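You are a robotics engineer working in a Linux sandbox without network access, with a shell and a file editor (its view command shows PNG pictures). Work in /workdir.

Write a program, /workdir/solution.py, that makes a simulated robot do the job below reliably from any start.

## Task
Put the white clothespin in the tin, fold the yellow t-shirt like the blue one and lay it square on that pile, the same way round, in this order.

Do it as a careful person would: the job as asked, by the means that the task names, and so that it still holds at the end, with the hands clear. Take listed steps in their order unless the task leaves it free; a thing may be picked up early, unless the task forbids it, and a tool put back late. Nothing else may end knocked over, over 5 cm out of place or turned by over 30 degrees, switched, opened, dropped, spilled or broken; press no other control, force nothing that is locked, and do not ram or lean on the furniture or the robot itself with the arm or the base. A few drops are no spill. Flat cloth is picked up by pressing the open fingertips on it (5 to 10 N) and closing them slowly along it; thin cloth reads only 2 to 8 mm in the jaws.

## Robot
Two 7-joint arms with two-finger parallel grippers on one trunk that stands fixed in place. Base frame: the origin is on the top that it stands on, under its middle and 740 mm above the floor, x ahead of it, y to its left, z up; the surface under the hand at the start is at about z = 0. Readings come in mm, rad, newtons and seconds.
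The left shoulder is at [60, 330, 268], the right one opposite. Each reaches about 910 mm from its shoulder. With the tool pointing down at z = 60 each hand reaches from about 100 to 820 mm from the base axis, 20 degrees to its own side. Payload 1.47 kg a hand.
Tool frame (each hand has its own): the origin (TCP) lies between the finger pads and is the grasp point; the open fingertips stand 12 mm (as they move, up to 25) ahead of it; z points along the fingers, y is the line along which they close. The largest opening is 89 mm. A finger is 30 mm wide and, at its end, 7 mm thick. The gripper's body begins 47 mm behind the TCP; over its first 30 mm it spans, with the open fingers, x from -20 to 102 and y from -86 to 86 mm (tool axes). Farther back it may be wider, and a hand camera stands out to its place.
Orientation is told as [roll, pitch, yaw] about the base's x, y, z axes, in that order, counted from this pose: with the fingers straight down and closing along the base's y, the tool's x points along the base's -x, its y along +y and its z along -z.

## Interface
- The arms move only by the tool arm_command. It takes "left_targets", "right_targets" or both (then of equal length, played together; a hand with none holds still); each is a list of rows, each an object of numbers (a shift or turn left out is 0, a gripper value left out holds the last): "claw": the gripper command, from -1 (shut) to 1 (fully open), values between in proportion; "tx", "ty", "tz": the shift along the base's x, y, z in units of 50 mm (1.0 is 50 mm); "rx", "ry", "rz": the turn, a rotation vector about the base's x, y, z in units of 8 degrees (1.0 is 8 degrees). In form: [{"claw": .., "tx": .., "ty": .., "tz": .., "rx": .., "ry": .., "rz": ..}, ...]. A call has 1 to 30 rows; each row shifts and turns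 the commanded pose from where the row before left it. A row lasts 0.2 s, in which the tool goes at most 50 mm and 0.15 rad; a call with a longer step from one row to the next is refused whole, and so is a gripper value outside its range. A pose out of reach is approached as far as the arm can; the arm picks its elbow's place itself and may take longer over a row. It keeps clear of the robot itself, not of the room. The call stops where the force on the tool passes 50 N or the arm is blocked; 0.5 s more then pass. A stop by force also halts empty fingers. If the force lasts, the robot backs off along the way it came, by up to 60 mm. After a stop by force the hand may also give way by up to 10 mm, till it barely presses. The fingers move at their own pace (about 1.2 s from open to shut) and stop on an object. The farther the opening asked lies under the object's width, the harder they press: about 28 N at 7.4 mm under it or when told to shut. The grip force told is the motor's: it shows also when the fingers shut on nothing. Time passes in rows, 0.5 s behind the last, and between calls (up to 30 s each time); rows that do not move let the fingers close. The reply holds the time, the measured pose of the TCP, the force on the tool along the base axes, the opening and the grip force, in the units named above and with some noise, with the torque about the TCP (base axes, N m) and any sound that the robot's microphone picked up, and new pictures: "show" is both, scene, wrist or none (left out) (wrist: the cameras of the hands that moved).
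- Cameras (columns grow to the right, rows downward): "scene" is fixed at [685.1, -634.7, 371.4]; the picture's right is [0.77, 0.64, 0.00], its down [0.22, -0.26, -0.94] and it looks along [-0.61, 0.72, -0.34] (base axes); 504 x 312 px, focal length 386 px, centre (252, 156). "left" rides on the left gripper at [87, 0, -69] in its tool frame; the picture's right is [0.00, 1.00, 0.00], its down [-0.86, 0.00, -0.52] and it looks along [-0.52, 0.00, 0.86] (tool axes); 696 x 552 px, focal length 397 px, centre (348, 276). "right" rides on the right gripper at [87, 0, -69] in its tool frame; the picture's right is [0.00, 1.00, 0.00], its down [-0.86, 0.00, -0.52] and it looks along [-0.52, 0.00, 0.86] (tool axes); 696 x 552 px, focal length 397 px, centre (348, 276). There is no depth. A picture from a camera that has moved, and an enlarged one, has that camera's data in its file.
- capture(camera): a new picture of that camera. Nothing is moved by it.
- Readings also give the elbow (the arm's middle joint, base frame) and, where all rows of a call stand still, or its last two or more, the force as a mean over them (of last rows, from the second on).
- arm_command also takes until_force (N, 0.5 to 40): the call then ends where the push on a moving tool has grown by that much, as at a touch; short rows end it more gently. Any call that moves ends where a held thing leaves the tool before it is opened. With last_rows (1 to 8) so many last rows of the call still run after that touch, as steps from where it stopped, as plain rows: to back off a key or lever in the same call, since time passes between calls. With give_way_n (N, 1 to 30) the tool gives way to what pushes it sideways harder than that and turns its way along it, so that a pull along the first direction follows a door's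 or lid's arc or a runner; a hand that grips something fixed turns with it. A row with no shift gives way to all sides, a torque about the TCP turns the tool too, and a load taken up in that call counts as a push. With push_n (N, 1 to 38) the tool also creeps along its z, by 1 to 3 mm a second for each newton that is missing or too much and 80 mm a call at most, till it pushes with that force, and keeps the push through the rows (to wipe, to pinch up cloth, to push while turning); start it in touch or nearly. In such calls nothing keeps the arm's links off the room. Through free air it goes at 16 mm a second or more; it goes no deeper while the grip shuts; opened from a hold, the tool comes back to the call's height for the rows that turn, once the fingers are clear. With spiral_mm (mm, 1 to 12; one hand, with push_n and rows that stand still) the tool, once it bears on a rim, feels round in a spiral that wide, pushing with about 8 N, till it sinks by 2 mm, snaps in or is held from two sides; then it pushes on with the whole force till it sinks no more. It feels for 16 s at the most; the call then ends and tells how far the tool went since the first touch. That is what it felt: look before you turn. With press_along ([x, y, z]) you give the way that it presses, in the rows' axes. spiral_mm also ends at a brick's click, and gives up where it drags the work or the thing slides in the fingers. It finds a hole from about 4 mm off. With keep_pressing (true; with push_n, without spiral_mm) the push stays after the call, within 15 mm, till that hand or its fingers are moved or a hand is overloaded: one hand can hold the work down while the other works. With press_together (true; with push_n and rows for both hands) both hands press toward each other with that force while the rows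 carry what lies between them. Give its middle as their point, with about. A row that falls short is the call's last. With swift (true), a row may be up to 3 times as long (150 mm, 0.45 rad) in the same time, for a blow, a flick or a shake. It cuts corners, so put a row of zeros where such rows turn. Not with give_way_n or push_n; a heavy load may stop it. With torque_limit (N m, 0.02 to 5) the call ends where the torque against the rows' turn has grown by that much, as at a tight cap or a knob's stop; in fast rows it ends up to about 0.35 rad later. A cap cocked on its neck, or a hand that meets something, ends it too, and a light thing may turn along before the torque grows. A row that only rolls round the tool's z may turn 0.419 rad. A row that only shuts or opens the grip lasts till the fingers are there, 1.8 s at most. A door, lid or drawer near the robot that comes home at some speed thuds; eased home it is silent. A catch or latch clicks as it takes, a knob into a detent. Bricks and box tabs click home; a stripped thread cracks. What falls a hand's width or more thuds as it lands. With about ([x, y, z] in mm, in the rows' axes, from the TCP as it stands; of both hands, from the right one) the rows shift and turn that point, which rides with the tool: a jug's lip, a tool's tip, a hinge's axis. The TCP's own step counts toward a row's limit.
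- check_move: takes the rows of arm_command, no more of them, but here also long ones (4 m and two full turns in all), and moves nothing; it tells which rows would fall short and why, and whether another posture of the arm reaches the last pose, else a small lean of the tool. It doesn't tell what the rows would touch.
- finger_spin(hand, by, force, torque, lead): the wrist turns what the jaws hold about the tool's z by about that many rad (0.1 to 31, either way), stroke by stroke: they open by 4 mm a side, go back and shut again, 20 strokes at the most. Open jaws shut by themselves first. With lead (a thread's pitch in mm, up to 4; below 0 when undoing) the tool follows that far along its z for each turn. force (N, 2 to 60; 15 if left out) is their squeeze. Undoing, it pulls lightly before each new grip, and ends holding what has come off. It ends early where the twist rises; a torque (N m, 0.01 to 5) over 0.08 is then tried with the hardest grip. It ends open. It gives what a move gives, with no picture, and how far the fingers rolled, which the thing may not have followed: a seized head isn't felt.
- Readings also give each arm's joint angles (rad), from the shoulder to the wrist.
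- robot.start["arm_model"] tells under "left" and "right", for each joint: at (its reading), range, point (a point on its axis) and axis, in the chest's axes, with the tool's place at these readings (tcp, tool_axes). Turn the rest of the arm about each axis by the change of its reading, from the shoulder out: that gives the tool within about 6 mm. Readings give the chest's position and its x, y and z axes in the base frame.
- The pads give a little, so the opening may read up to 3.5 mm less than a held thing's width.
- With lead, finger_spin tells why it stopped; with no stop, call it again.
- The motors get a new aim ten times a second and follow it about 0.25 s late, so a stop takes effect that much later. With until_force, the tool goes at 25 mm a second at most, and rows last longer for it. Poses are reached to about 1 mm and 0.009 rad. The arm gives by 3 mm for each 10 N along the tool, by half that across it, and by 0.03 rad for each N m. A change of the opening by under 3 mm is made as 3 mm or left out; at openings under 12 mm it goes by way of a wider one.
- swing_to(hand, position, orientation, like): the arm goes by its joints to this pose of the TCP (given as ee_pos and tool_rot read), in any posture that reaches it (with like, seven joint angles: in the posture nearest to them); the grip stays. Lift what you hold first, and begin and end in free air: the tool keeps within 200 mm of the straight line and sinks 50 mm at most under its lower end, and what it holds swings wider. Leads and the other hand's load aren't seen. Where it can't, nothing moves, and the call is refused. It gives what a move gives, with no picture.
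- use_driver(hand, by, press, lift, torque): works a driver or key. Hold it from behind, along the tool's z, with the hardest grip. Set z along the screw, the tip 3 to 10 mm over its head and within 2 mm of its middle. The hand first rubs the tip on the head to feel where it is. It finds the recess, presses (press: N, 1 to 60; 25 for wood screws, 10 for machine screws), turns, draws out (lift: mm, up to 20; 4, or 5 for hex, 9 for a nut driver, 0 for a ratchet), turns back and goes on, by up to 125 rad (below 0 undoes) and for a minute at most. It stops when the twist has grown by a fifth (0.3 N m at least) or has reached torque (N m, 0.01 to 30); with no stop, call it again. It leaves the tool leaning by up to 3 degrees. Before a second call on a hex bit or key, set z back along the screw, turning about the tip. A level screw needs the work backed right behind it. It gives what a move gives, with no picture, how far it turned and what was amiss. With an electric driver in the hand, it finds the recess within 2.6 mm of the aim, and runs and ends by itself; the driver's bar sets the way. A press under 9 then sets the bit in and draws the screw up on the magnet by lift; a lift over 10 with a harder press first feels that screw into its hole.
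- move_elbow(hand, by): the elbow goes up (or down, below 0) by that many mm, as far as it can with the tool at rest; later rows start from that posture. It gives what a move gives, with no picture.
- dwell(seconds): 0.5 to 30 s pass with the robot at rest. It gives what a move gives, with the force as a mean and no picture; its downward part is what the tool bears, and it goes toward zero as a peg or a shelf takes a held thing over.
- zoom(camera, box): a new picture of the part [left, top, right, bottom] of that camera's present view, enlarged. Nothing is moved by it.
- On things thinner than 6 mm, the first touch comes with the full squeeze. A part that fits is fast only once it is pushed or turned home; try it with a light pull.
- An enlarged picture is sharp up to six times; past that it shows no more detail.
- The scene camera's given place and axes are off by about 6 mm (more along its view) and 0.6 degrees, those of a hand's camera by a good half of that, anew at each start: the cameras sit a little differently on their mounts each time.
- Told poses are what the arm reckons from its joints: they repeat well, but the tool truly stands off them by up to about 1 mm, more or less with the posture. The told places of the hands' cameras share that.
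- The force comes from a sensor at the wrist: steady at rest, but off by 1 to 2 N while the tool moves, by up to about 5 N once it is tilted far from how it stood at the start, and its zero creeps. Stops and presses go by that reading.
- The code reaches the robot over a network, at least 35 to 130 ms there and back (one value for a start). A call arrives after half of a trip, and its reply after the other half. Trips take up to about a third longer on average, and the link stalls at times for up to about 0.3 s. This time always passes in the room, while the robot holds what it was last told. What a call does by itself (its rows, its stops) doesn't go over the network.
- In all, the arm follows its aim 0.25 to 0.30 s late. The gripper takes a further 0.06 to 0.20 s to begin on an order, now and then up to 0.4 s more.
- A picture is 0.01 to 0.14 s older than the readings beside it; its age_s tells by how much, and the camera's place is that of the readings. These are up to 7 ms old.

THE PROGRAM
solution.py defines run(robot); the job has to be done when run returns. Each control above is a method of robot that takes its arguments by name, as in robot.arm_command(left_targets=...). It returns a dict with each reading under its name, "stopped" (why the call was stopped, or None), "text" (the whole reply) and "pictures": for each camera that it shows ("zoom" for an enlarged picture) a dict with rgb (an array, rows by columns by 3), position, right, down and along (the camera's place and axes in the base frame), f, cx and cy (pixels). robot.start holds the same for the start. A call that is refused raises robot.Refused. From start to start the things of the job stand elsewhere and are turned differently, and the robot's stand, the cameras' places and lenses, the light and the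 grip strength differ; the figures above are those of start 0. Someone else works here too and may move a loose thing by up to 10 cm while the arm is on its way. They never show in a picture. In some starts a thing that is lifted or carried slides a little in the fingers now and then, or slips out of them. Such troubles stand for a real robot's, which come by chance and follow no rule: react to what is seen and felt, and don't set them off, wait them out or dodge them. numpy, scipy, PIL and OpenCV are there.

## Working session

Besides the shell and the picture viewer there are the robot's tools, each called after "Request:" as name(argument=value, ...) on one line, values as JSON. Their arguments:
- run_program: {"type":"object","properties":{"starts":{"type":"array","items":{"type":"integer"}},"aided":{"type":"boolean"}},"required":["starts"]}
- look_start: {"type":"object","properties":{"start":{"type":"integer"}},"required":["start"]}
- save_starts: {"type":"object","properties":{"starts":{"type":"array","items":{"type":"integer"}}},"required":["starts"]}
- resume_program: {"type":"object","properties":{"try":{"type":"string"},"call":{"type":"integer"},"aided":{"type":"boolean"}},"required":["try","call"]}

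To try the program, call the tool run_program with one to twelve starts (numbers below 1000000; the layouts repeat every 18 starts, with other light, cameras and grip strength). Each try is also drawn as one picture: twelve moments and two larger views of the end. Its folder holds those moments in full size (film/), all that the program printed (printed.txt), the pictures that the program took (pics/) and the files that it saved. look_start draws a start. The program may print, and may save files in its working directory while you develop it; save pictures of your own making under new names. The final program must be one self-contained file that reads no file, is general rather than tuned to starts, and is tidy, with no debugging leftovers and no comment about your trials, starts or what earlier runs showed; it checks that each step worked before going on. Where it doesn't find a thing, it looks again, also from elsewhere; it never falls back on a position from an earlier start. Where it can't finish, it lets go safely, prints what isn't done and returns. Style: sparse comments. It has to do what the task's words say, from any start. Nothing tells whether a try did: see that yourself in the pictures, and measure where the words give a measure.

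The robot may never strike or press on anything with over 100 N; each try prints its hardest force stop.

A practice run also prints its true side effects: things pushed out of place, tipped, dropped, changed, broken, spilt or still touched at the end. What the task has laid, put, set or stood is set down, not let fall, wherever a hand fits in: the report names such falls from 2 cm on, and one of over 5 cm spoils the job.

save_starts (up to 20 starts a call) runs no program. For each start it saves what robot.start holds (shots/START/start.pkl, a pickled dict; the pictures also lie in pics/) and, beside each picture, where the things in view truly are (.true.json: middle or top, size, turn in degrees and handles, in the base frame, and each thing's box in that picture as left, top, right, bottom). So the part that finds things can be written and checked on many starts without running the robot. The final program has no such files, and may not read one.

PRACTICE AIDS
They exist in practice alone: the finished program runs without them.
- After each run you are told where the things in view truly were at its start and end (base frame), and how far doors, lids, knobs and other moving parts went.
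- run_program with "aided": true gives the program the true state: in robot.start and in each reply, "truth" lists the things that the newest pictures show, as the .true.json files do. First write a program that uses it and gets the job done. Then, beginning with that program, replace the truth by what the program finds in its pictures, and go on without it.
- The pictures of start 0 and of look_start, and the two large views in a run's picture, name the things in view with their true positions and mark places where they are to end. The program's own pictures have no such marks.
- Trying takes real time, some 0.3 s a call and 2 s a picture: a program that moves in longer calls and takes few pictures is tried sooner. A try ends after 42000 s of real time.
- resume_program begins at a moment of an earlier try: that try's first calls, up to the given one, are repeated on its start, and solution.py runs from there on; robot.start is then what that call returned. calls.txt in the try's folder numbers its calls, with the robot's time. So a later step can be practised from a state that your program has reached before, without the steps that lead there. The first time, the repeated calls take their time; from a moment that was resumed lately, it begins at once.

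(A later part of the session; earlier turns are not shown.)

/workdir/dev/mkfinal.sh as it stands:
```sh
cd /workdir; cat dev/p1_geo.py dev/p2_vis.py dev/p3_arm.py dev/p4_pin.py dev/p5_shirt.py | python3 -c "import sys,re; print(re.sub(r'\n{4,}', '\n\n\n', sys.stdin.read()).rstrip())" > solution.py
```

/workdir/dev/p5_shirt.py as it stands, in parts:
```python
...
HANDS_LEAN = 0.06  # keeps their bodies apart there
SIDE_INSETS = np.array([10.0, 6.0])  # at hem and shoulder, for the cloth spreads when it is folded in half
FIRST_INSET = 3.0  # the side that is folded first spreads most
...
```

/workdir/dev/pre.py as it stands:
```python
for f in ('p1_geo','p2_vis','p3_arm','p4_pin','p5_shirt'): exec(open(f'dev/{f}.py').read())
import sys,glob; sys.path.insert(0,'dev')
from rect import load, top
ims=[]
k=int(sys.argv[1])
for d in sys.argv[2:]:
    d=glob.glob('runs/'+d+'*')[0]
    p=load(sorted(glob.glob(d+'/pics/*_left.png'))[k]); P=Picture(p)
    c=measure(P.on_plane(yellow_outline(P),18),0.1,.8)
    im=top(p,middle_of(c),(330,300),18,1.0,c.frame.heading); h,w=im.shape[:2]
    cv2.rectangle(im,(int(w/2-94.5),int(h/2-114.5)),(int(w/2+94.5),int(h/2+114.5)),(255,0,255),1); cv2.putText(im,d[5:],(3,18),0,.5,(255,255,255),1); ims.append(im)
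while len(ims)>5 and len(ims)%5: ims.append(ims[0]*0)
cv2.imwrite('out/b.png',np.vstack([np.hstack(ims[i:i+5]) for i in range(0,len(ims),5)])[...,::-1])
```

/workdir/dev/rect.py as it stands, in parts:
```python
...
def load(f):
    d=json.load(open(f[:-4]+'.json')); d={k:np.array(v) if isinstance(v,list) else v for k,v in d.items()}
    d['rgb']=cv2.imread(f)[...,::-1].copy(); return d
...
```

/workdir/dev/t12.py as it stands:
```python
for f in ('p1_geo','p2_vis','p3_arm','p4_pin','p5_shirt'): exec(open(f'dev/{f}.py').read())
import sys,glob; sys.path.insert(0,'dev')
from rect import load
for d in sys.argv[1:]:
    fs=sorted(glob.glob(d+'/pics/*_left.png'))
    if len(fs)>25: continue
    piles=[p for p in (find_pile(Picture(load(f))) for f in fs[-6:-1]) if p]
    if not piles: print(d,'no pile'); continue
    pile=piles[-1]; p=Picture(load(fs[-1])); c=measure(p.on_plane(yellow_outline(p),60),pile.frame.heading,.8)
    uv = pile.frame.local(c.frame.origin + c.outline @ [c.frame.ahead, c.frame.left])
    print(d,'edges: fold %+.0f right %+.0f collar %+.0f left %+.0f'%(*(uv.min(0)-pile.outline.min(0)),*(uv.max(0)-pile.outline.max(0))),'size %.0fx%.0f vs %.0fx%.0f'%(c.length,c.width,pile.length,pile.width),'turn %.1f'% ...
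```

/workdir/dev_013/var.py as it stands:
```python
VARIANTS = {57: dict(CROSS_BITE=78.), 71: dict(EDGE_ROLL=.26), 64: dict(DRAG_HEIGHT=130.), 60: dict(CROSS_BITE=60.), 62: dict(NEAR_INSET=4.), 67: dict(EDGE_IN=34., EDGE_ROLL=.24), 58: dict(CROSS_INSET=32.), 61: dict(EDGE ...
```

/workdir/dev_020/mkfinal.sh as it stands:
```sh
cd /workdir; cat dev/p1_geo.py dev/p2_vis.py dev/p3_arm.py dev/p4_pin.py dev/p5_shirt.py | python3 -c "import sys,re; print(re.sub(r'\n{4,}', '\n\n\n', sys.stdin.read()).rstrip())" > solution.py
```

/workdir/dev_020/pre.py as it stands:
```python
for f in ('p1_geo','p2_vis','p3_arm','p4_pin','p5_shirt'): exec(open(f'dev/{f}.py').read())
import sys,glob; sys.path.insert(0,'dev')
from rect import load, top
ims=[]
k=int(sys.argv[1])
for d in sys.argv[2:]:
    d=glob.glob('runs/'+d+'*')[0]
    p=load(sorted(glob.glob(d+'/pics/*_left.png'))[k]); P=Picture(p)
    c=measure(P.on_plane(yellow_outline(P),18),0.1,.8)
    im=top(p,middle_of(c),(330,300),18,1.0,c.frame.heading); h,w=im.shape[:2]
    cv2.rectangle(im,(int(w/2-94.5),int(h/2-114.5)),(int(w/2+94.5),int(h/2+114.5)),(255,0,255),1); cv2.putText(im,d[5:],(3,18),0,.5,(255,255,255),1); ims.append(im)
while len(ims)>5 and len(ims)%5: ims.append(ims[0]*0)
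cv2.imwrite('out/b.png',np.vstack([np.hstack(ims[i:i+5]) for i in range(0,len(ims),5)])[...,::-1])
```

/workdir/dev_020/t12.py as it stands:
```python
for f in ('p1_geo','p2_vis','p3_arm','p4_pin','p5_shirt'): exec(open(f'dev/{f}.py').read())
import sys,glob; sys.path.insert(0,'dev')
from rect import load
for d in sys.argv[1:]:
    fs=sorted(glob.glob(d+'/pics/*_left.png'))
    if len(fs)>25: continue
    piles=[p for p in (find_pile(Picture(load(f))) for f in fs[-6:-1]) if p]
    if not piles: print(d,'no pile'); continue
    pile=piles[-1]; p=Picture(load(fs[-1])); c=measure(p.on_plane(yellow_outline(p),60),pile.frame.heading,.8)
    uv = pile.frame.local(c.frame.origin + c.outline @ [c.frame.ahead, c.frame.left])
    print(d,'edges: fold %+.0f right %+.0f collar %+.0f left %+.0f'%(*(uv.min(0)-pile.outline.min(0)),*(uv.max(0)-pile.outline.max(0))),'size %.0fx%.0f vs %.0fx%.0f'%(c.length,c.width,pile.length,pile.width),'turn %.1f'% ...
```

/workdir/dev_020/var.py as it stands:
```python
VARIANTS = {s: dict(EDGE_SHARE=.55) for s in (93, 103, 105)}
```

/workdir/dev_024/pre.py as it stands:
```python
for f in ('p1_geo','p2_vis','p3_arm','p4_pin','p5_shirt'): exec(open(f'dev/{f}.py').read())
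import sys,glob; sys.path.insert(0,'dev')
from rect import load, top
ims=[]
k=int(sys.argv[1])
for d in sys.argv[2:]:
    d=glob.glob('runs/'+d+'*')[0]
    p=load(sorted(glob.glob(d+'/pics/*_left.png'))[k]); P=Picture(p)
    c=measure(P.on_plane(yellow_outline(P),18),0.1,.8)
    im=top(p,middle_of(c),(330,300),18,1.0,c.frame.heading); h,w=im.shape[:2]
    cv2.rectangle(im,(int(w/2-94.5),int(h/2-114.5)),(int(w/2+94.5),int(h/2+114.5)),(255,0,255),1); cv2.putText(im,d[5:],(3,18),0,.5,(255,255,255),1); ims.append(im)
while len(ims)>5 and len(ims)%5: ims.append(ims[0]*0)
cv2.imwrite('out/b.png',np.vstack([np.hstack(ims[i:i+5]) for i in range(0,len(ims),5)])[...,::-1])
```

View /workdir/out/b.png

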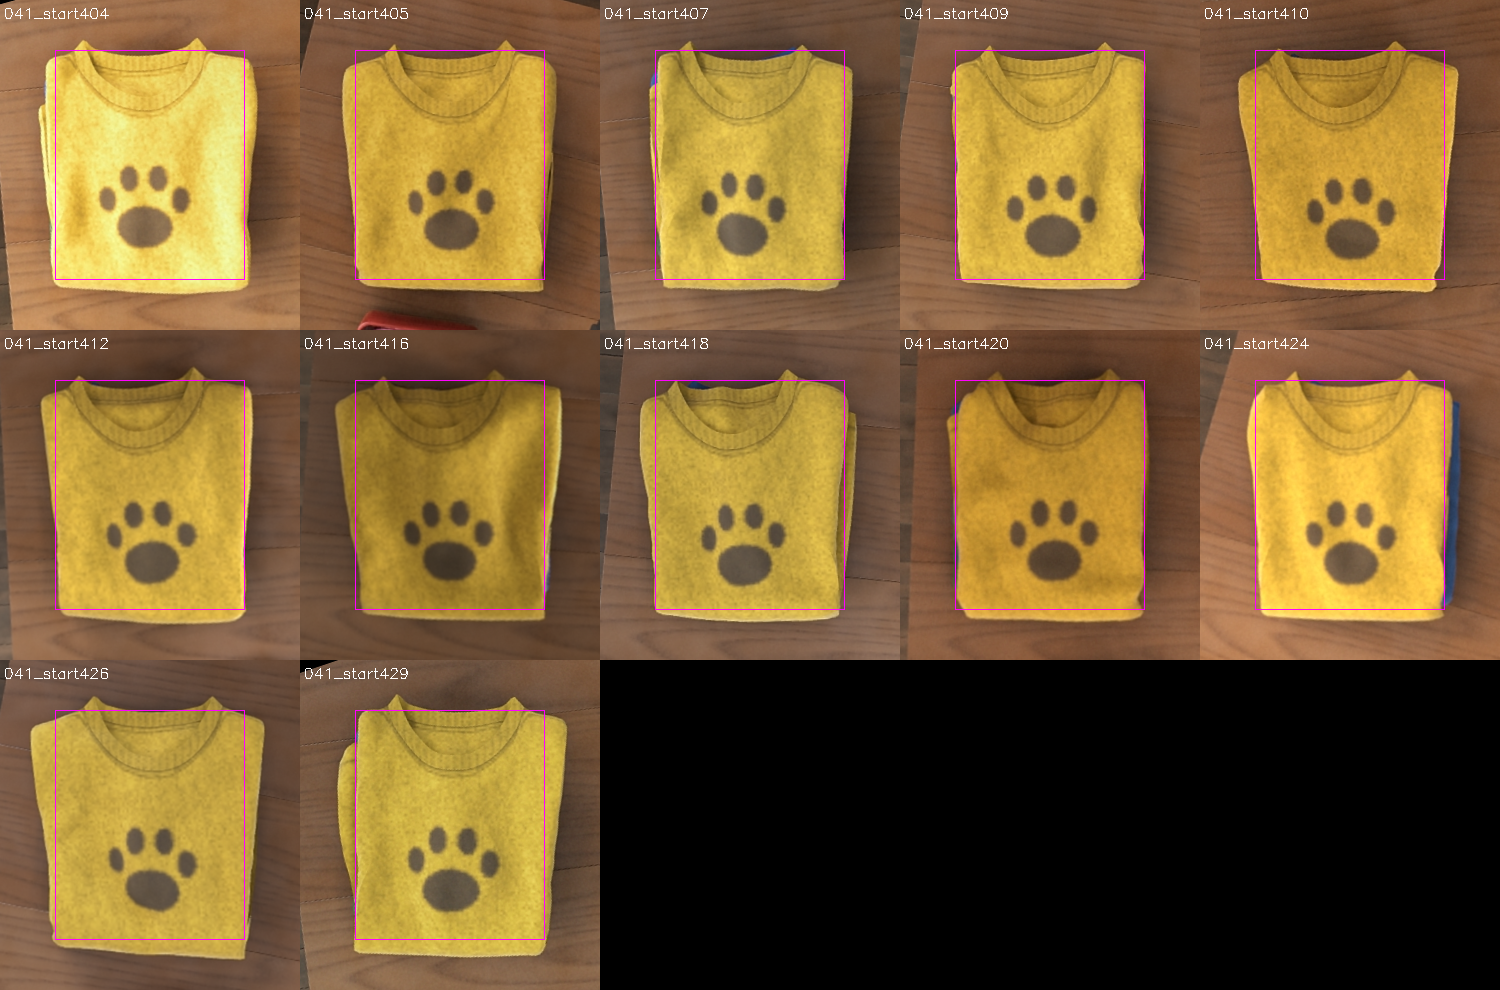

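```bash
cd /workdir && f=$(ls shots/*/pics/*scene.true.json shots/*/*scene.true.json 2>/dev/null | head -1); python3 - "$f" <<'EOF'
import json,sys
d=json.load(open(sys.argv[1]))
items=d if isinstance(d,list) else next(v for v in d.values() if isinstance(v,list))
for t in items:
    if 'shirt' in json.dumps(t): print(t)
EOF
python3 dev/t17.py $(ls -d runs/037* runs/038* runs/040* runs/041* | grep -v 367) | tail -12; cat dev/mk.sh; cat dev/var.py; ls dev | tr '\n' ' '
```

```text
{'name': 'yellow t-shirt', 'centre': [416.0, -39.0, 2.0], 'corners': [[206.0, -233.0, 2.0], [561.0, -276.0, 3.0], [499.0, 225.0, 3.0], [166.0, 98.0, 2.0]], 'top_z': 8.0, 'own_corners': [[166.0, 98.0, 2.0], [206.0, -233.0, 2.0], [561.0, -276.0, 3.0], [499.0, 225.0, 3.0]], 'lies_open': 1.0, 'neck': [617.0, -15.0, 2.0], 'box': [196, 169, 489, 312]}
{'name': 'folded blue t-shirt', 'centre': [467.0, 365.0, 31.0], 'size': [189.0, 229.0, 21.0], 'yaw': -95.0, 'tilt': 0, 'foot_top_z': [21.0, 42.0], 'box': [390, 139, 501, 181]}
{'name': 'folded green t-shirt', 'centre': [465.0, 364.0, 10.0], 'size': [189.0, 229.0, 21.0], 'yaw': -98.0, 'tilt': 0, 'foot_top_z': [-2.0, 22.0], 'box': [388, 158, 497, 188]}
start410     L14 pile 173 strip 151 155 159 161 164 163  packet 162 173 183  final 163 179 195  max 198 vs 178
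start402     L6  pile 172 strip 156 153 155 157 159 156  packet 160 178 193  final 160 182 202  max 203 vs 177
start411     L15 pile 176 strip 164 162 166 169 170 172  packet 170 184 194  final 170 185 199  max 203 vs 181
start416     L2  pile 174 strip 155 160 164 163 166 165  packet 165 186 198  final 165 189 202  max 204 vs 179
start429     L15 pile 179 strip 163 163 165 166 167 165  packet 171 189 202  final 175 196 202  max 206 vs 184
start362     L2  pile 175 strip 152 156 159 163 168 169  packet 162 188 207  final 170 194 205  max 207 vs 180
start426     L12 pile 179 strip 168 167 166 169 171 168  packet 173 184 197  final 178 193 207  max 211 vs 184
start321     L15 pile 177 strip 157 160 168 171 174 178  packet 170 183 195  final 175 195 214  max 217 vs 182
[175. 157. 158. 161. 162. 165. 164. 165. 177. 187. 166. 179. 188. 191.
 180.] [2.  5.2 3.9 3.9 3.9 3.8 4.7 3.6 5.1 7.3 4.6 6.5 8.6 8.7 2.1]
[0.2  0.27 0.28 0.29 0.35 0.46 0.48 0.33 0.66 0.69 0.51 0.9  0.98 1.
 0.23]
cd /workdir; cat dev/p1_geo.py dev/p2_vis.py dev/p3_arm.py dev/p4_pin.py dev/p5_shirt.py dev/dbg.py dev/e7.py dev/var.py dev/e8run.py > solution.py


VARIANTS = {}
arm.py cat.py col.py dbg.py e1.py e10run.py e11run.py e12run.py e13run.py e14run.py e15run.py e16run.py e17run.py e2.py e3.py e4.py e5.py e6.py e7.py e7run.py e8run.py e9run.py ed.py fin.py fin2.py lib.py mk.sh mk11.sh mk16.sh mkfinal.sh mkpin.sh mock.py montage.py p1_geo.py p2_vis.py p3_arm.py p4_pin.py p5_030.bak p5_shirt.py plan.py pre.py queue.json rect.py seq.py solution_025.py solution_027.py solution_030.py solution_037.py solution_038.py solution_040.py solution_041.py strip.py t1.py t10.py t11.py t12.py t13.py t14.py t15.py t16.py t17.py t18.py t19.py t2.py t20.py t21.py t22.py t3.py t30.py t4.py t5.py t6.py t7.py t8.py t9.py tr.py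 v6.py var.py vis.py x.json 
```

```bash
cd /workdir && cat runs/041_start426/calls.txt | cut -c1-150 | sed -n 55,122p; ls runs/041_start426/film
```

```text
55 91.6 s arm_command
56 92.6 s arm_command
57 94.7 s arm_command
58 95.8 s arm_command
59 100.1 s arm_command
60 101.0 s arm_command
61 105.0 s arm_command
62 105.2 s check_move
63 109.3 s arm_command
64 109.4 s capture
65 113.9 s arm_command
66 116.0 s arm_command
67 117.3 s arm_command
68 124.6 s arm_command
69 128.1 s arm_command
70 129.4 s arm_command
71 130.7 s arm_command
72 131.8 s arm_command
73 135.7 s arm_command
74 136.9 s arm_command
75 137.0 s check_move
76 140.9 s arm_command
77 141.0 s capture
78 145.1 s arm_command
79 146.4 s arm_command
80 147.7 s arm_command
81 148.9 s arm_command
82 152.2 s arm_command
83 157.1 s arm_command
84 159.6 s arm_command
85 161.7 s arm_command
86 163.6 s arm_command
87 167.6 s arm_command
88 168.7 s arm_command
89 168.8 s check_move
90 173.1 s arm_command
91 173.2 s capture
92 173.4 s check_move
93 176.1 s arm_command
94 176.2 s capture
95 176.4 s check_move
96 179.2 s arm_command
97 179.3 s capture
98 181.8 s arm_command
99 183.3 s arm_command
100 184.6 s arm_command
101 185.9 s arm_command
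102 188.2 s arm_command
103 190.2 s arm_command
104 193.1 s arm_command
105 195.6 s arm_command
106 197.3 s arm_command
107 198.3 s arm_command
108 200.0 s arm_command
109 203.0 s arm_command
110 204.4 s arm_command
111 205.5 s arm_command
112 208.6 s arm_command
113 209.9 s arm_command
114 210.8 s arm_command
115 210.9 s check_move
116 214.1 s arm_command
117 214.2 s capture
118 216.2 s arm_command
00_0s.png
01_17s.png
02_32s.png
03_51s.png
04_65s.png
05_89s.png
06_100s.png
07_125s.png
08_141s.png
09_168s.png
10_190s.png
11_216s.png
```

```bash
cd /workdir && sed -i 's/^SIDE_INSETS = np.array(\[10.0, 6.0\])/SIDE_INSETS = np.array([12.5, 9.5])/' dev/p5_shirt.py && sh dev/mkfinal.sh && diff solution.py dev/solution_041.py; cp solution.py dev/solution_042.py; python3 -m py_compile solution.py && echo ok
```

```text
755c755
< SIDE_INSETS = np.array([12.5, 9.5])  # at hem and shoulder, for the cloth spreads when it is folded in half
---
> SIDE_INSETS = np.array([10.0, 6.0])  # at hem and shoulder, for the cloth spreads when it is folded in half
ok
```

Request:
run_program(starts=[434,436,438,440,442,444,446,447,452,462,465,457], aided=false)

```text
start 434: the program ran to its end; ended at 202 s after 111 calls; force stops 0; side effects: none; picture: runs/042_start434/film.png
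truly, at the start (base frame, mm): white clothespin middle [119.0, 121.0, 8.0], turned -5.0 degrees; tin top [116.0, 619.0, 4.0], turned -117.0 degrees; yellow t-shirt middle [416.0, 261.0, 2.0], its own corners (two of the hem, then the upper outer ends) [[166.0, 398.0, 2.0], [207.0, 67.0, 2.0], [561.0, 24.0, 3.0], [499.0, 525.0, 3.0]], the middle of its top edge [617.0, 285.0, 2.0], 100% lying open; folded blue t-shirt middle [455.0, 663.0, 31.0], turned -82.0 degrees; drinking disc middle [375.0, -143.0, 11.0], turned -90.0 degrees; folded green t-shirt middle [455.0, 671.0, 10.0], turned -84.0 degrees; spout cup middle [235.0, -78.0, 14.0], turned -90.0 degrees; pump cover middle [220.0, -152.0, 15.0], turned -90.0 degrees; pump motor middle [225.0, -215.0, 11.0], turned -90.0 degrees; red tin middle [116.0, 619.0, 18.0], turned -117.0 degrees
truly, at the end (base frame, mm): white clothespin middle [109.0, 623.0, 12.0], turned -118.0 degrees; tin top [116.0, 619.0, 4.0], turned -117.0 degrees; yellow t-shirt middle [443.0, 658.0, 54.0], its own corners (two of the hem, then the upper outer ends) [[536.0, 694.0, 49.0], [548.0, 645.0, 46.0], [500.0, 638.0, 62.0], [480.0, 658.0, 61.0]], the middle of its top edge [548.0, 685.0, 44.0], 26% lying open; fountain bowl middle [310.0, -350.0, 30.0], turned -90.0 degrees; fountain leaflet middle [604.0, -400.0, 133.0], turned -90.0 degrees; filter holder middle [375.0, -560.0, 11.0], turned -65.0 degrees; foam sleeve middle [225.0, -563.0, 13.0], turned -90.0 degrees; pump motor middle [225.0, -215.0, 11.0], turned -90.0 degrees; drinking disc middle [375.0, -143.0, 11.0], turned -90.0 degrees; folded blue t-shirt middle [455.0, 663.0, 31.0], turned -82.0 degrees; pump cover middle [220.0, -152.0, 15.0], turned -90.0 degrees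; charcoal cartridge middle [225.0, -642.0, 8.0], turned -90.0 degrees; folded green t-shirt middle [455.0, 671.0, 10.0], turned -84.0 degrees; pink clothespin middle [144.0, 616.0, 12.0], turned -114.0 degrees

start 436: the program ran to its end; ended at 197 s after 117 calls; force stops 0; side effects: none; picture: runs/042_start436/film.png
truly, at the start (base frame, mm): white clothespin middle [226.0, -291.0, 8.0], turned 0.0 degrees; tin top [223.0, 279.0, 4.0], turned -112.0 degrees; yellow t-shirt middle [416.0, -39.0, 2.0], its own corners (two of the hem, then the upper outer ends) [[166.0, 98.0, 2.0], [206.0, -233.0, 2.0], [561.0, -276.0, 3.0], [499.0, 225.0, 3.0]], the middle of its top edge [617.0, -15.0, 2.0], 100% lying open; spout cup middle [235.0, -378.0, 14.0], turned -90.0 degrees; drinking disc middle [375.0, -443.0, 11.0], turned -90.0 degrees; pink clothespin middle [250.0, 278.0, 12.0], turned -109.0 degrees; red tin middle [223.0, 279.0, 18.0], turned -112.0 degrees; folded blue t-shirt middle [480.0, 376.0, 31.0], turned -85.0 degrees; pump cover middle [220.0, -452.0, 15.0], turned -90.0 degrees; folded green t-shirt middle [480.0, 382.0, 10.0], turned -87.0 degrees; pump motor middle [225.0, -515.0, 11.0], turned -90.0 degrees
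truly, at the end (base frame, mm): white clothespin middle [217.0, 287.0, 12.0], turned 68.0 degrees; tin top [223.0, 279.0, 4.0], turned -112.0 degrees; yellow t-shirt middle [467.0, 380.0, 54.0], its own corners (two of the hem, then the upper outer ends) [[566.0, 395.0, 46.0], [562.0, 356.0, 47.0], [515.0, 374.0, 49.0], [474.0, 433.0, 69.0]], the middle of its top edge [575.0, 396.0, 44.0], 25% lying open; folded blue t-shirt middle [480.0, 376.0, 31.0], turned -85.0 degrees; drinking disc middle [375.0, -443.0, 11.0], turned -90.0 degrees; spout cup middle [235.0, -378.0, 14.0], turned -90.0 degrees; pump cover middle [220.0, -452.0, 15.0], turned -90.0 degrees; pink clothespin middle [251.0, 279.0, 12.0], turned -109.0 degrees; red tin middle [223.0, 279.0, 18.0], turned -112.0 degrees; pump motor middle [225.0, -515.0, 11.0], turned -90.0 degrees; fountain bowl middle [310.0, -650.0, 30.0], turned -90.0 degrees

start 438: the program ran to its end; ended at 218 s after 122 calls; force stops 0; side effects: none; picture: runs/042_start438/film.png
truly, at the start (base frame, mm): white clothespin middle [116.0, -228.0, 8.0], turned 18.0 degrees; tin top [234.0, 327.0, 4.0], turned -57.0 degrees; yellow t-shirt middle [416.0, -39.0, 2.0], its own corners (two of the hem, then the upper outer ends) [[166.0, 98.0, 2.0], [206.0, -233.0, 2.0], [561.0, -276.0, 3.0], [499.0, 225.0, 3.0]], the middle of its top edge [617.0, -15.0, 2.0], 100% lying open; folded blue t-shirt middle [474.0, 380.0, 31.0], turned -88.0 degrees; drinking disc middle [375.0, -443.0, 11.0], turned -90.0 degrees; folded green t-shirt middle [473.0, 384.0, 10.0], turned -91.0 degrees; spout cup middle [235.0, -378.0, 14.0], turned -90.0 degrees; red tin middle [234.0, 327.0, 18.0], turned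 -57.0 degrees; pink clothespin middle [250.0, 350.0, 12.0], turned -54.0 degrees; pump cover middle [220.0, -452.0, 15.0], turned -90.0 degrees
truly, at the end (base frame, mm): white clothespin middle [228.0, 318.0, 12.0], turned -57.0 degrees; tin top [234.0, 327.0, 4.0], turned -57.0 degrees; yellow t-shirt middle [462.0, 383.0, 55.0], its own corners (two of the hem, then the upper outer ends) [[554.0, 427.0, 43.0], [557.0, 361.0, 51.0], [504.0, 370.0, 59.0], [481.0, 435.0, 68.0]], the middle of its top edge [575.0, 389.0, 49.0], 26% lying open; folded blue t-shirt middle [474.0, 380.0, 31.0], turned -88.0 degrees; drinking disc middle [375.0, -443.0, 11.0], turned -90.0 degrees; spout cup middle [235.0, -378.0, 14.0], turned -90.0 degrees; pink clothespin middle [250.0, 350.0, 12.0], turned -54.0 degrees; folded green t-shirt middle [473.0, 384.0, 10.0], turned -91.0 degrees; pump cover middle [220.0, -452.0, 15.0], turned -90.0 degrees; red tin middle [234.0, 327.0, 18.0], turned -57.0 degrees; pump motor middle [225.0, -515.0, 11.0], turned -90.0 degrees; fountain bowl middle [310.0, -650.0, 30.0], turned -90.0 degrees

start 440: the program ran to its end; ended at 200 s after 125 calls; force stops 0; side effects: none; picture: runs/042_start440/film.png
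truly, at the start (base frame, mm): white clothespin middle [93.0, -205.0, 8.0], turned -176.0 degrees; tin top [192.0, 471.0, 4.0], turned -72.0 degrees; yellow t-shirt middle [414.0, 75.0, 2.0], its own corners (two of the hem, then the upper outer ends) [[166.0, 215.0, 2.0], [202.0, -116.0, 2.0], [555.0, -164.0, 3.0], [500.0, 338.0, 3.0]], the middle of its top edge [616.0, 97.0, 2.0], 100% lying open; folded blue t-shirt middle [472.0, 471.0, 31.0], turned -94.0 degrees; folded green t-shirt middle [470.0, 470.0, 10.0], turned -97.0 degrees; pink clothespin middle [214.0, 488.0, 12.0], turned -69.0 degrees; red tin middle [192.0, 471.0, 18.0], turned -72.0 degrees; drinking disc middle [375.0, -343.0, 11.0], turned -90.0 degrees; spout cup middle [235.0, -278.0, 14.0], turned -90.0 degrees; pump cover middle [220.0, -352.0, 15.0], turned -90.0 degrees
truly, at the end (base frame, mm): white clothespin middle [184.0, 472.0, 12.0], turned -72.0 degrees; tin top [192.0, 471.0, 4.0], turned -72.0 degrees; yellow t-shirt middle [460.0, 473.0, 54.0], its own corners (two of the hem, then the upper outer ends) [[556.0, 490.0, 49.0], [565.0, 441.0, 45.0], [498.0, 494.0, 59.0], [494.0, 441.0, 54.0]], the middle of its top edge [564.0, 460.0, 45.0], 25% lying open; drinking disc middle [375.0, -343.0, 11.0], turned -90.0 degrees; folded blue t-shirt middle [472.0, 471.0, 31.0], turned -94.0 degrees; pump motor middle [225.0, -415.0, 11.0], turned -90.0 degrees; pump cover middle [220.0, -352.0, 15.0], turned -90.0 degrees; folded green t-shirt middle [470.0, 470.0, 10.0], turned -97.0 degrees; fountain bowl middle [310.0, -550.0, 30.0], turned -90.0 degrees; spout cup middle [235.0, -278.0, 14.0], turned -90.0 degrees; pink clothespin middle [215.0, 488.0, 12.0], turned -69.0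 degrees; red tin middle [192.0, 471.0, 18.0], turned -72.0 degrees; fountain leaflet middle [604.0, -600.0, 133.0], turned -90.0 degrees

start 442: the program ran to its end; ended at 203 s after 108 calls; force stops 0; side effects: none; picture: runs/042_start442/film.png
truly, at the start (base frame, mm): white clothespin middle [348.0, 58.0, 8.0], turned -2.0 degrees; tin top [138.0, 601.0, 4.0], turned -125.0 degrees; yellow t-shirt middle [416.0, 261.0, 2.0], its own corners (two of the hem, then the upper outer ends) [[166.0, 398.0, 2.0], [207.0, 67.0, 2.0], [561.0, 24.0, 3.0], [500.0, 525.0, 3.0]], the middle of its top edge [618.0, 285.0, 2.0], 100% lying open; drinking disc middle [375.0, -143.0, 11.0], turned -90.0 degrees; folded blue t-shirt middle [486.0, 644.0, 31.0], turned -74.0 degrees; spout cup middle [235.0, -78.0, 14.0], turned -90.0 degrees; folded green t-shirt middle [485.0, 652.0, 10.0], turned -77.0 degrees; pump cover middle [220.0, -152.0, 15.0], turned -90.0 degrees; pink clothespin middle [165.0, 594.0, 12.0], turned -122.0 degrees; red tin middle [138.0, 601.0, 18.0], turned -125.0 degrees; pump motor middle [225.0, -215.0, 11.0], turned -90.0 degrees
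truly, at the end (base frame, mm): white clothespin middle [131.0, 605.0, 12.0], turned 56.0 degrees; tin top [138.0, 601.0, 4.0], turned -125.0 degrees; yellow t-shirt middle [479.0, 639.0, 54.0], its own corners (two of the hem, then the upper outer ends) [[561.0, 679.0, 55.0], [581.0, 648.0, 46.0], [539.0, 574.0, 59.0], [514.0, 660.0, 51.0]], the middle of its top edge [579.0, 682.0, 44.0], 27% lying open; fountain bowl middle [310.0, -350.0, 30.0], turned -90.0 degrees; fountain leaflet middle [604.0, -400.0, 133.0], turned -90.0 degrees; filter holder middle [375.0, -560.0, 11.0], turned -65.0 degrees; foam sleeve middle [225.0, -563.0, 13.0], turned -90.0 degrees; pump motor middle [225.0, -215.0, 11.0], turned -90.0 degrees; drinking disc middle [375.0, -143.0, 11.0], turned -90.0 degrees; folded blue t-shirt middle [486.0, 645.0, 31.0], turned -74.0 degrees; pink clothespin middle [165.0, 594.0, 12.0], turned -122.0 degrees; pump cover middle [220.0, -152.0, 15.0], turned -90.0 degrees; charcoal cartridge middle [225.0, -642.0, 8.0], turned -90.0 degrees; red tin middle [138.0, 601.0, 18.0], turned -125.0 degrees

start 444: the program ran to its end; ended at 201 s after 119 calls; force stops 0; side effects: none; picture: runs/042_start444/film.png
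truly, at the start (base frame, mm): white clothespin middle [241.0, -373.0, 8.0], turned 173.0 degrees; yellow t-shirt middle [416.0, -89.0, 2.0], its own corners (two of the hem, then the upper outer ends) [[166.0, 48.0, 2.0], [206.0, -283.0, 2.0], [561.0, -326.0, 3.0], [499.0, 175.0, 3.0]], the middle of its top edge [617.0, -65.0, 2.0], 100% lying open; folded blue t-shirt middle [509.0, 299.0, 31.0], turned -82.0 degrees; red tin middle [278.0, 208.0, 18.0], turned -66.0 degrees; folded green t-shirt middle [509.0, 307.0, 10.0], turned -84.0 degrees; drinking disc middle [375.0, -493.0, 11.0], turned -90.0 degrees; spout cup middle [235.0, -428.0, 14.0], turned -90.0 degrees; pump cover middle [220.0, -502.0, 15.0], turned -90.0 degrees; pump motor middle [225.0, -565.0, 11.0], turned -90.0 degrees
truly, at the end (base frame, mm): white clothespin middle [269.0, 205.0, 12.0], turned -67.0 degrees; tin top [278.0, 208.0, 4.0], turned -66.0 degrees; yellow t-shirt middle [502.0, 297.0, 53.0], its own corners (two of the hem, then the upper outer ends) [[595.0, 329.0, 47.0], [598.0, 294.0, 49.0], [545.0, 299.0, 49.0], [515.0, 363.0, 62.0]], the middle of its top edge [610.0, 309.0, 43.0], 27% lying open; spout cup middle [235.0, -428.0, 14.0], turned -90.0 degrees; drinking disc middle [375.0, -493.0, 11.0], turned -90.0 degrees; folded blue t-shirt middle [509.0, 299.0, 31.0], turned -82.0 degrees; pump cover middle [220.0, -502.0, 15.0], turned -90.0 degrees; pink clothespin middle [298.0, 228.0, 12.0], turned -63.0 degrees; folded green t-shirt middle [509.0, 307.0, 10.0], turned -84.0 degrees; red tin middle [278.0, 208.0, 18.0], turned -66.0 degrees; pump motor middle [225.0, -565.0, 11.0], turned -90.0 degrees; fountain bowl middle [310.0, -700.0, 30.0], turned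 -90.0 degrees

start 446: the program ran to its end; ended at 207 s after 122 calls; force stops 0; side effects: none; picture: runs/042_start446/film.png
truly, at the start (base frame, mm): white clothespin middle [65.0, -178.0, 8.0], turned -2.0 degrees; yellow t-shirt middle [366.0, 11.0, 2.0], its own corners (two of the hem, then the upper outer ends) [[116.0, 148.0, 2.0], [156.0, -183.0, 2.0], [511.0, -226.0, 3.0], [449.0, 275.0, 3.0]], the middle of its top edge [567.0, 35.0, 2.0], 100% lying open; folded blue t-shirt middle [488.0, 399.0, 31.0], turned -93.0 degrees; folded green t-shirt middle [487.0, 399.0, 10.0], turned -95.0 degrees; red tin middle [244.0, 398.0, 18.0], turned -117.0 degrees
truly, at the end (base frame, mm): white clothespin middle [238.0, 404.0, 12.0], turned 65.0 degrees; tin top [244.0, 398.0, 4.0], turned -117.0 degrees; yellow t-shirt middle [475.0, 399.0, 55.0], its own corners (two of the hem, then the upper outer ends) [[572.0, 423.0, 48.0], [583.0, 376.0, 46.0], [505.0, 363.0, 61.0], [512.0, 394.0, 62.0]], the middle of its top edge [582.0, 390.0, 46.0], 25% lying open; drinking disc middle [325.0, -393.0, 11.0], turned -90.0 degrees; pink clothespin middle [272.0, 395.0, 12.0], turned -114.0 degrees; folded blue t-shirt middle [488.0, 399.0, 31.0], turned -93.0 degrees; red tin middle [244.0, 398.0, 18.0], turned -117.0 degrees; folded green t-shirt middle [487.0, 399.0, 10.0], turned -95.0 degrees; spout cup middle [185.0, -328.0, 14.0], turned -90.0 degrees; pump cover middle [170.0, -402.0, 15.0], turned -90.0 degrees; pump motor middle [175.0, -465.0, 11.0], turned -90.0 degrees; fountain bowl middle [260.0, -600.0, 30.0], turned -90.0 degrees; fountain leaflet middle [553.0, -650.0, 133.0], turned -90.0 degrees

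start 447: the program ran to its end; ended at 203 s after 107 calls; force stops 0; side effects: none; picture: runs/042_start447/film.png
truly, at the start (base frame, mm): white clothespin middle [235.0, -2.0, 8.0], turned -25.0 degrees; tin top [174.0, 594.0, 4.0], turned -95.0 degrees; yellow t-shirt middle [416.0, 261.0, 2.0], its own corners (two of the hem, then the upper outer ends) [[166.0, 398.0, 2.0], [207.0, 67.0, 2.0], [561.0, 24.0, 3.0], [500.0, 525.0, 3.0]], the middle of its top edge [618.0, 285.0, 2.0], 100% lying open; folded blue t-shirt middle [463.0, 655.0, 31.0], turned -99.0 degrees; drinking disc middle [375.0, -143.0, 11.0], turned -90.0 degrees; folded green t-shirt middle [461.0, 653.0, 10.0], turned -102.0 degrees; spout cup middle [235.0, -78.0, 14.0], turned -90.0 degrees; red tin middle [174.0, 594.0, 18.0], turned -95.0 degrees; pump cover middle [220.0, -152.0, 15.0], turned -90.0 degrees
truly, at the end (base frame, mm): white clothespin middle [164.0, 596.0, 12.0], turned 85.0 degrees; tin top [174.0, 594.0, 4.0], turned -95.0 degrees; yellow t-shirt middle [452.0, 651.0, 54.0], its own corners (two of the hem, then the upper outer ends) [[549.0, 671.0, 50.0], [546.0, 618.0, 46.0], [479.0, 586.0, 64.0], [494.0, 653.0, 49.0]], the middle of its top edge [563.0, 644.0, 43.0], 27% lying open; fountain bowl middle [310.0, -350.0, 30.0], turned -90.0 degrees; filter holder middle [375.0, -560.0, 11.0], turned -65.0 degrees; foam sleeve middle [225.0, -563.0, 13.0], turned -90.0 degrees; pump motor middle [225.0, -215.0, 11.0], turned -90.0 degrees; pink clothespin middle [201.0, 602.0, 12.0], turned -92.0 degrees; folded blue t-shirt middle [463.0, 655.0, 31.0], turned -99.0 degrees; drinking disc middle [375.0, -143.0, 11.0], turned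 -90.0 degrees; red tin middle [174.0, 594.0, 18.0], turned -95.0 degrees; pump cover middle [220.0, -152.0, 15.0], turned -90.0 degrees; charcoal cartridge middle [225.0, -642.0, 8.0], turned -90.0 degrees; folded green t-shirt middle [461.0, 653.0, 10.0], turned -102.0 degrees

start 452: the program ran to its end; ended at 213 s after 110 calls; force stops 0; side effects: none; picture: runs/042_start452/film.png
truly, at the start (base frame, mm): white clothespin middle [119.0, 121.0, 8.0], turned -5.0 degrees; tin top [116.0, 619.0, 4.0], turned -117.0 degrees; yellow t-shirt middle [416.0, 261.0, 2.0], its own corners (two of the hem, then the upper outer ends) [[166.0, 398.0, 2.0], [207.0, 67.0, 2.0], [561.0, 24.0, 3.0], [499.0, 525.0, 3.0]], the middle of its top edge [617.0, 285.0, 2.0], 100% lying open; drinking disc middle [375.0, -143.0, 11.0], turned -90.0 degrees; folded blue t-shirt middle [455.0, 663.0, 31.0], turned -82.0 degrees; spout cup middle [235.0, -78.0, 14.0], turned -90.0 degrees; folded green t-shirt middle [455.0, 671.0, 10.0], turned -84.0 degrees; pump cover middle [220.0, -152.0, 15.0], turned -90.0 degrees; red tin middle [116.0, 619.0, 18.0], turned -117.0 degrees; pump motor middle [225.0, -215.0, 11.0], turned -90.0 degrees
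truly, at the end (base frame, mm): white clothespin middle [112.0, 624.0, 12.0], turned -117.0 degrees; tin top [116.0, 619.0, 4.0], turned -117.0 degrees; yellow t-shirt middle [445.0, 659.0, 55.0], its own corners (two of the hem, then the upper outer ends) [[532.0, 710.0, 48.0], [542.0, 663.0, 47.0], [504.0, 630.0, 62.0], [482.0, 668.0, 56.0]], the middle of its top edge [554.0, 679.0, 43.0], 26% lying open; fountain bowl middle [310.0, -350.0, 30.0], turned -90.0 degrees; fountain leaflet middle [604.0, -400.0, 133.0], turned -90.0 degrees; filter holder middle [375.0, -560.0, 11.0], turned -65.0 degrees; foam sleeve middle [225.0, -563.0, 13.0], turned -90.0 degrees; pump motor middle [225.0, -215.0, 11.0], turned -90.0 degrees; drinking disc middle [375.0, -143.0, 11.0], turned -90.0 degrees; folded blue t-shirt middle [455.0, 663.0, 31.0], turned -82.0 degrees; pump cover middle [220.0, -152.0, 15.0], turned -90.0 degrees; charcoal cartridge middle [225.0, -642.0, 8.0], turned -90.0 degrees; folded green t-shirt middle [455.0, 671.0, 10.0], turned -84.0 degrees; pink clothespin middle [146.0, 615.0, 12.0], turned -113.0 degrees

start 462: the program ran to its end; ended at 208 s after 119 calls; force stops 0; side effects: none; picture: runs/042_start462/film.png
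truly, at the start (base frame, mm): white clothespin middle [241.0, -373.0, 8.0], turned 173.0 degrees; tin top [278.0, 208.0, 4.0], turned -66.0 degrees; yellow t-shirt middle [416.0, -89.0, 2.0], its own corners (two of the hem, then the upper outer ends) [[166.0, 48.0, 2.0], [206.0, -283.0, 2.0], [561.0, -326.0, 3.0], [499.0, 175.0, 3.0]], the middle of its top edge [617.0, -65.0, 2.0], 100% lying open; folded blue t-shirt middle [509.0, 299.0, 31.0], turned -82.0 degrees; folded green t-shirt middle [509.0, 307.0, 10.0], turned -84.0 degrees; pink clothespin middle [298.0, 228.0, 12.0], turned -63.0 degrees; red tin middle [278.0, 208.0, 18.0], turned -66.0 degrees; spout cup middle [235.0, -428.0, 14.0], turned -90.0 degrees; drinking disc middle [375.0, -493.0, 11.0], turned -90.0 degrees; pump cover middle [220.0, -502.0, 15.0], turned -90.0 degrees
truly, at the end (base frame, mm): white clothespin middle [271.0, 201.0, 12.0], turned -66.0 degrees; tin top [278.0, 208.0, 4.0], turned -66.0 degrees; yellow t-shirt middle [500.0, 303.0, 54.0], its own corners (two of the hem, then the upper outer ends) [[587.0, 352.0, 46.0], [592.0, 311.0, 47.0], [547.0, 292.0, 51.0], [520.0, 356.0, 65.0]], the middle of its top edge [606.0, 301.0, 43.0], 25% lying open; spout cup middle [235.0, -428.0, 14.0], turned -90.0 degrees; drinking disc middle [375.0, -493.0, 11.0], turned -90.0 degrees; folded blue t-shirt middle [509.0, 299.0, 31.0], turned -82.0 degrees; pump cover middle [220.0, -502.0, 15.0], turned -90.0 degrees; pink clothespin middle [298.0, 228.0, 12.0], turned -63.0 degrees; folded green t-shirt middle [509.0, 307.0, 10.0], turned -84.0 degrees; red tin middle [278.0, 208.0, 18.0], turned -66.0 degrees; pump motor middle [225.0, -565.0, 11.0], turned -90.0 degrees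; fountain bowl middle [310.0, -700.0, 30.0], turned -90.0 degrees

start 465: the program ran to its end; ended at 195 s after 108 calls; force stops 0; side effects: none; picture: runs/042_start465/film.png
truly, at the start (base frame, mm): white clothespin middle [235.0, -2.0, 8.0], turned -25.0 degrees; tin top [174.0, 594.0, 4.0], turned -95.0 degrees; yellow t-shirt middle [416.0, 261.0, 2.0], its own corners (two of the hem, then the upper outer ends) [[166.0, 398.0, 2.0], [207.0, 67.0, 2.0], [561.0, 24.0, 3.0], [500.0, 525.0, 3.0]], the middle of its top edge [618.0, 285.0, 2.0], 100% lying open; spout cup middle [235.0, -78.0, 14.0], turned -90.0 degrees; drinking disc middle [375.0, -143.0, 11.0], turned -90.0 degrees; pump cover middle [220.0, -152.0, 15.0], turned -90.0 degrees; folded blue t-shirt middle [463.0, 655.0, 31.0], turned -99.0 degrees; pink clothespin middle [201.0, 602.0, 12.0], turned -92.0 degrees; pump motor middle [225.0, -215.0, 11.0], turned -90.0 degrees; folded green t-shirt middle [461.0, 653.0, 10.0], turned -102.0 degrees; red tin middle [174.0, 594.0, 18.0], turned -95.0 degrees
truly, at the end (base frame, mm): white clothespin middle [166.0, 594.0, 12.0], turned 84.0 degrees; tin top [174.0, 594.0, 4.0], turned -95.0 degrees; yellow t-shirt middle [447.0, 655.0, 54.0], its own corners (two of the hem, then the upper outer ends) [[548.0, 649.0, 47.0], [535.0, 601.0, 48.0], [502.0, 657.0, 58.0], [474.0, 629.0, 54.0]], the middle of its top edge [558.0, 643.0, 44.0], 27% lying open; fountain bowl middle [310.0, -350.0, 30.0], turned -90.0 degrees; fountain leaflet middle [604.0, -400.0, 133.0], turned -90.0 degrees; filter holder middle [375.0, -560.0, 11.0], turned -65.0 degrees; foam sleeve middle [225.0, -563.0, 13.0], turned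 -90.0 degrees; pump motor middle [225.0, -215.0, 11.0], turned -90.0 degrees; pink clothespin middle [201.0, 602.0, 12.0], turned -92.0 degrees; folded blue t-shirt middle [463.0, 655.0, 31.0], turned -99.0 degrees; drinking disc middle [375.0, -143.0, 11.0], turned -90.0 degrees; red tin middle [174.0, 594.0, 18.0], turned -95.0 degrees; pump cover middle [220.0, -152.0, 15.0], turned -90.0 degrees; charcoal cartridge middle [225.0, -642.0, 8.0], turned -90.0 degrees

start 457: the program ran to its end; ended at 212 s after 124 calls; force stops 0; side effects: none; picture: runs/042_start457/film.png
truly, at the start (base frame, mm): white clothespin middle [323.0, -314.0, 8.0], turned 24.0 degrees; tin top [62.0, 167.0, 4.0], turned -71.0 degrees; yellow t-shirt middle [366.0, -89.0, 2.0], its own corners (two of the hem, then the upper outer ends) [[116.0, 48.0, 2.0], [156.0, -283.0, 2.0], [511.0, -326.0, 3.0], [449.0, 175.0, 3.0]], the middle of its top edge [567.0, -65.0, 2.0], 100% lying open; drinking disc middle [325.0, -493.0, 11.0], turned -90.0 degrees; fountain leaflet middle [553.0, -750.0, 133.0], turned -90.0 degrees; folded blue t-shirt middle [407.0, 299.0, 31.0], turned -75.0 degrees; folded green t-shirt middle [405.0, 308.0, 10.0], turned -78.0 degrees; spout cup middle [185.0, -428.0, 14.0], turned -90.0 degrees; pump cover middle [170.0, -502.0, 15.0], turned -90.0 degrees; pump motor middle [175.0, -565.0, 11.0], turned -90.0 degrees; fountain bowl middle [260.0, -700.0, 30.0], turned -90.0 degrees
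truly, at the end (base frame, mm): white clothespin middle [54.0, 163.0, 12.0], turned 108.0 degrees; tin top [63.0, 167.0, 4.0], turned -71.0 degrees; yellow t-shirt middle [394.0, 299.0, 54.0], its own corners (two of the hem, then the upper outer ends) [[483.0, 359.0, 44.0], [497.0, 304.0, 47.0], [440.0, 288.0, 51.0], [401.0, 356.0, 67.0]], the middle of its top edge [506.0, 324.0, 44.0], 26% lying open; folded blue t-shirt middle [407.0, 299.0, 31.0], turned -75.0 degrees; folded green t-shirt middle [405.0, 308.0, 10.0], turned -78.0 degrees; drinking disc middle [325.0, -493.0, 11.0], turned -90.0 degrees; spout cup middle [185.0, -428.0, 14.0], turned -90.0 degrees; pump cover middle [170.0, -502.0, 15.0], turned -90.0 degrees; pump motor middle [175.0, -565.0, 11.0], turned -90.0 degrees; fountain bowl middle [260.0, -700.0, 30.0], turned -90.0 degrees
```

```bash
cd /workdir && cat runs/042*/printed.txt; python3 dev/t12.py runs/042*; python3 dev/t17.py runs/042* | head -14; python3 dev/t30.py runs/042* | head -14; python3 dev/pre.py -1 $(ls runs | grep ^042)
```

```text
runs/042_start434 edges: fold -10 right -15 collar +0 left +1 size 220x172 vs 210x170 turn -3.6 fill 0.85
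runs/042_start436 edges: fold -9 right -7 collar +5 left +1 size 228x170 vs 214x174 turn -3.6 fill 0.83
runs/042_start438 edges: fold -6 right -11 collar +10 left -4 size 230x168 vs 214x173 turn -0.5 fill 0.82
runs/042_start440 edges: fold -6 right -3 collar -2 left +5 size 217x172 vs 214x174 turn -3.2 fill 0.86
runs/042_start442 edges: fold -2 right -20 collar +4 left +7 size 223x181 vs 216x175 turn -1.5 fill 0.83
runs/042_start444 edges: fold -1 right -5 collar +6 left +5 size 215x171 vs 210x170 turn 2.1 fill 0.87
runs/042_start446 edges: fold -7 right -5 collar -1 left -3 size 223x170 vs 219x177 turn -1.9 fill 0.88
runs/042_start447 edges: fold -4 right -14 collar +5 left +1 size 227x179 vs 217x176 turn -0.9 fill 0.86
runs/042_start452 edges: fold -4 right -11 collar +6 left +4 size 222x174 vs 211x172 turn -1.5 fill 0.85
runs/042_start457 edges: fold -4 right -9 collar +10 left +1 size 229x172 vs 216x175 turn -0.2 fill 0.83
runs/042_start462 edges: fold -3 right +4 collar +8 left +2 size 226x165 vs 215x174 turn 0.4 fill 0.87
runs/042_start465 edges: fold -15 right -15 collar -0 left -1 size 228x177 vs 216x176 turn -6.3 fill 0.86
start462     L12 pile 174 strip 146 143 146 147 147 147  packet 154 160 175  final 157 167 174  max 177 vs 179
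start446     L14 pile 177 strip 153 151 154 156 160 157  packet 157 167 179  final 160 174 181  max 183 vs 181
start438     L6  pile 173 strip 147 149 150 151 153 152  packet 155 164 168  final 156 170 183  max 185 vs 178
start436     L4  pile 174 strip 145 147 150 153 154 153  packet 156 165 171  final 159 172 185  max 186 vs 178
start440     L8  pile 174 strip 151 155 160 161 164 161  packet 163 174 185  final 166 175 184  max 186 vs 178
start444     L12 pile 170 strip 152 150 151 150 150 150  packet 155 167 181  final 157 174 182  max 186 vs 175
start457     L7  pile 175 strip 153 147 148 149 151 148  packet 155 160 164  final 156 175 187  max 190 vs 180
start434     L2  pile 170 strip 147 150 153 153 157 158  packet 155 168 182  final 160 174 187  max 191 vs 175
start452     L2  pile 172 strip 145 149 152 155 159 159  packet 157 170 184  final 161 177 184  max 192 vs 176
start465     L15 pile 176 strip 152 152 154 155 160 161  packet 160 169 179  final 165 178 187  max 194 vs 180
start447     L15 pile 176 strip 157 152 155 159 164 160  packet 159 181 189  final 167 184 194  max 195 vs 181
start442     L10 pile 175 strip 148 152 152 154 157 159  packet 160 174 186  final 170 183 203  max 206 vs 179
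[174. 150. 150. 152. 154. 156. 155. 157. 168. 179. 161. 175. 186. 189.
 178.] [2.2 3.7 3.  3.5 3.9 5.2 4.9 2.6 5.8 7.3 4.5 4.6 6.8 7.  2. ]
042_start434  L2  packet out L  8 R 11 step L  1 R  1 | final out L  8 R 10 step L  3 R  2 | pile turn   0.7
042_start436  L4  packet out L  6 R  2 step L  1 R  6 | final out L 10 R  6 step L  8 R 18 | pile turn  -2.4
042_start438  L6  packet out L  2 R  5 step L  3 R  2 | final out L  7 R  9 step L 13 R 24 | pile turn  -6.5
042_start440  L8  packet out L  7 R  7 step L  2 R  3 | final out L 10 R  4 step L  5 R  1 | pile turn -10.5
042_start442  L10 packet out L  6 R 11 step L  1 R  6 | final out L 10 R 14 step L  7 R 13 | pile turn   8.7
042_start444  L12 packet out L 10 R  9 step L  1 R  4 | final out L 11 R  2 step L  2 R  1 | pile turn   2.0
042_start446  L14 packet out L  6 R  8 step L  6 R  1 | final out L  6 R  7 step L  1 R  1 | pile turn -14.2
042_start447  L15 packet out L  3 R  7 step L  8 R 13 | final out L 10 R  6 step L  3 R  6 | pile turn -16.5
042_start452  L2  packet out L  7 R 11 step L 13 R  3 | final out L  7 R  9 step L  7 R  1 | pile turn   1.1
042_start457  L7  packet out L  4 R  2 step L  3 R  1 | final out L  9 R  8 step L 23 R 21 | pile turn   6.9
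042_start462  L12 packet out L  8 R  6 step L  8 R  1 | final out L  7 R  4 step L  7 R  1 | pile turn  -3.6
042_start465  L15 packet out L  7 R  5 step L  1 R  1 | final out L  8 R  4 step L  8 R 10 | pile turn -18.1
[ 6.2  6.9  4.   3.6  8.6  6.8  7.2  8.1 -4.4]
[2.1 3.  3.7 3.3 1.6 3.2 5.8 8.3 8.5]
```

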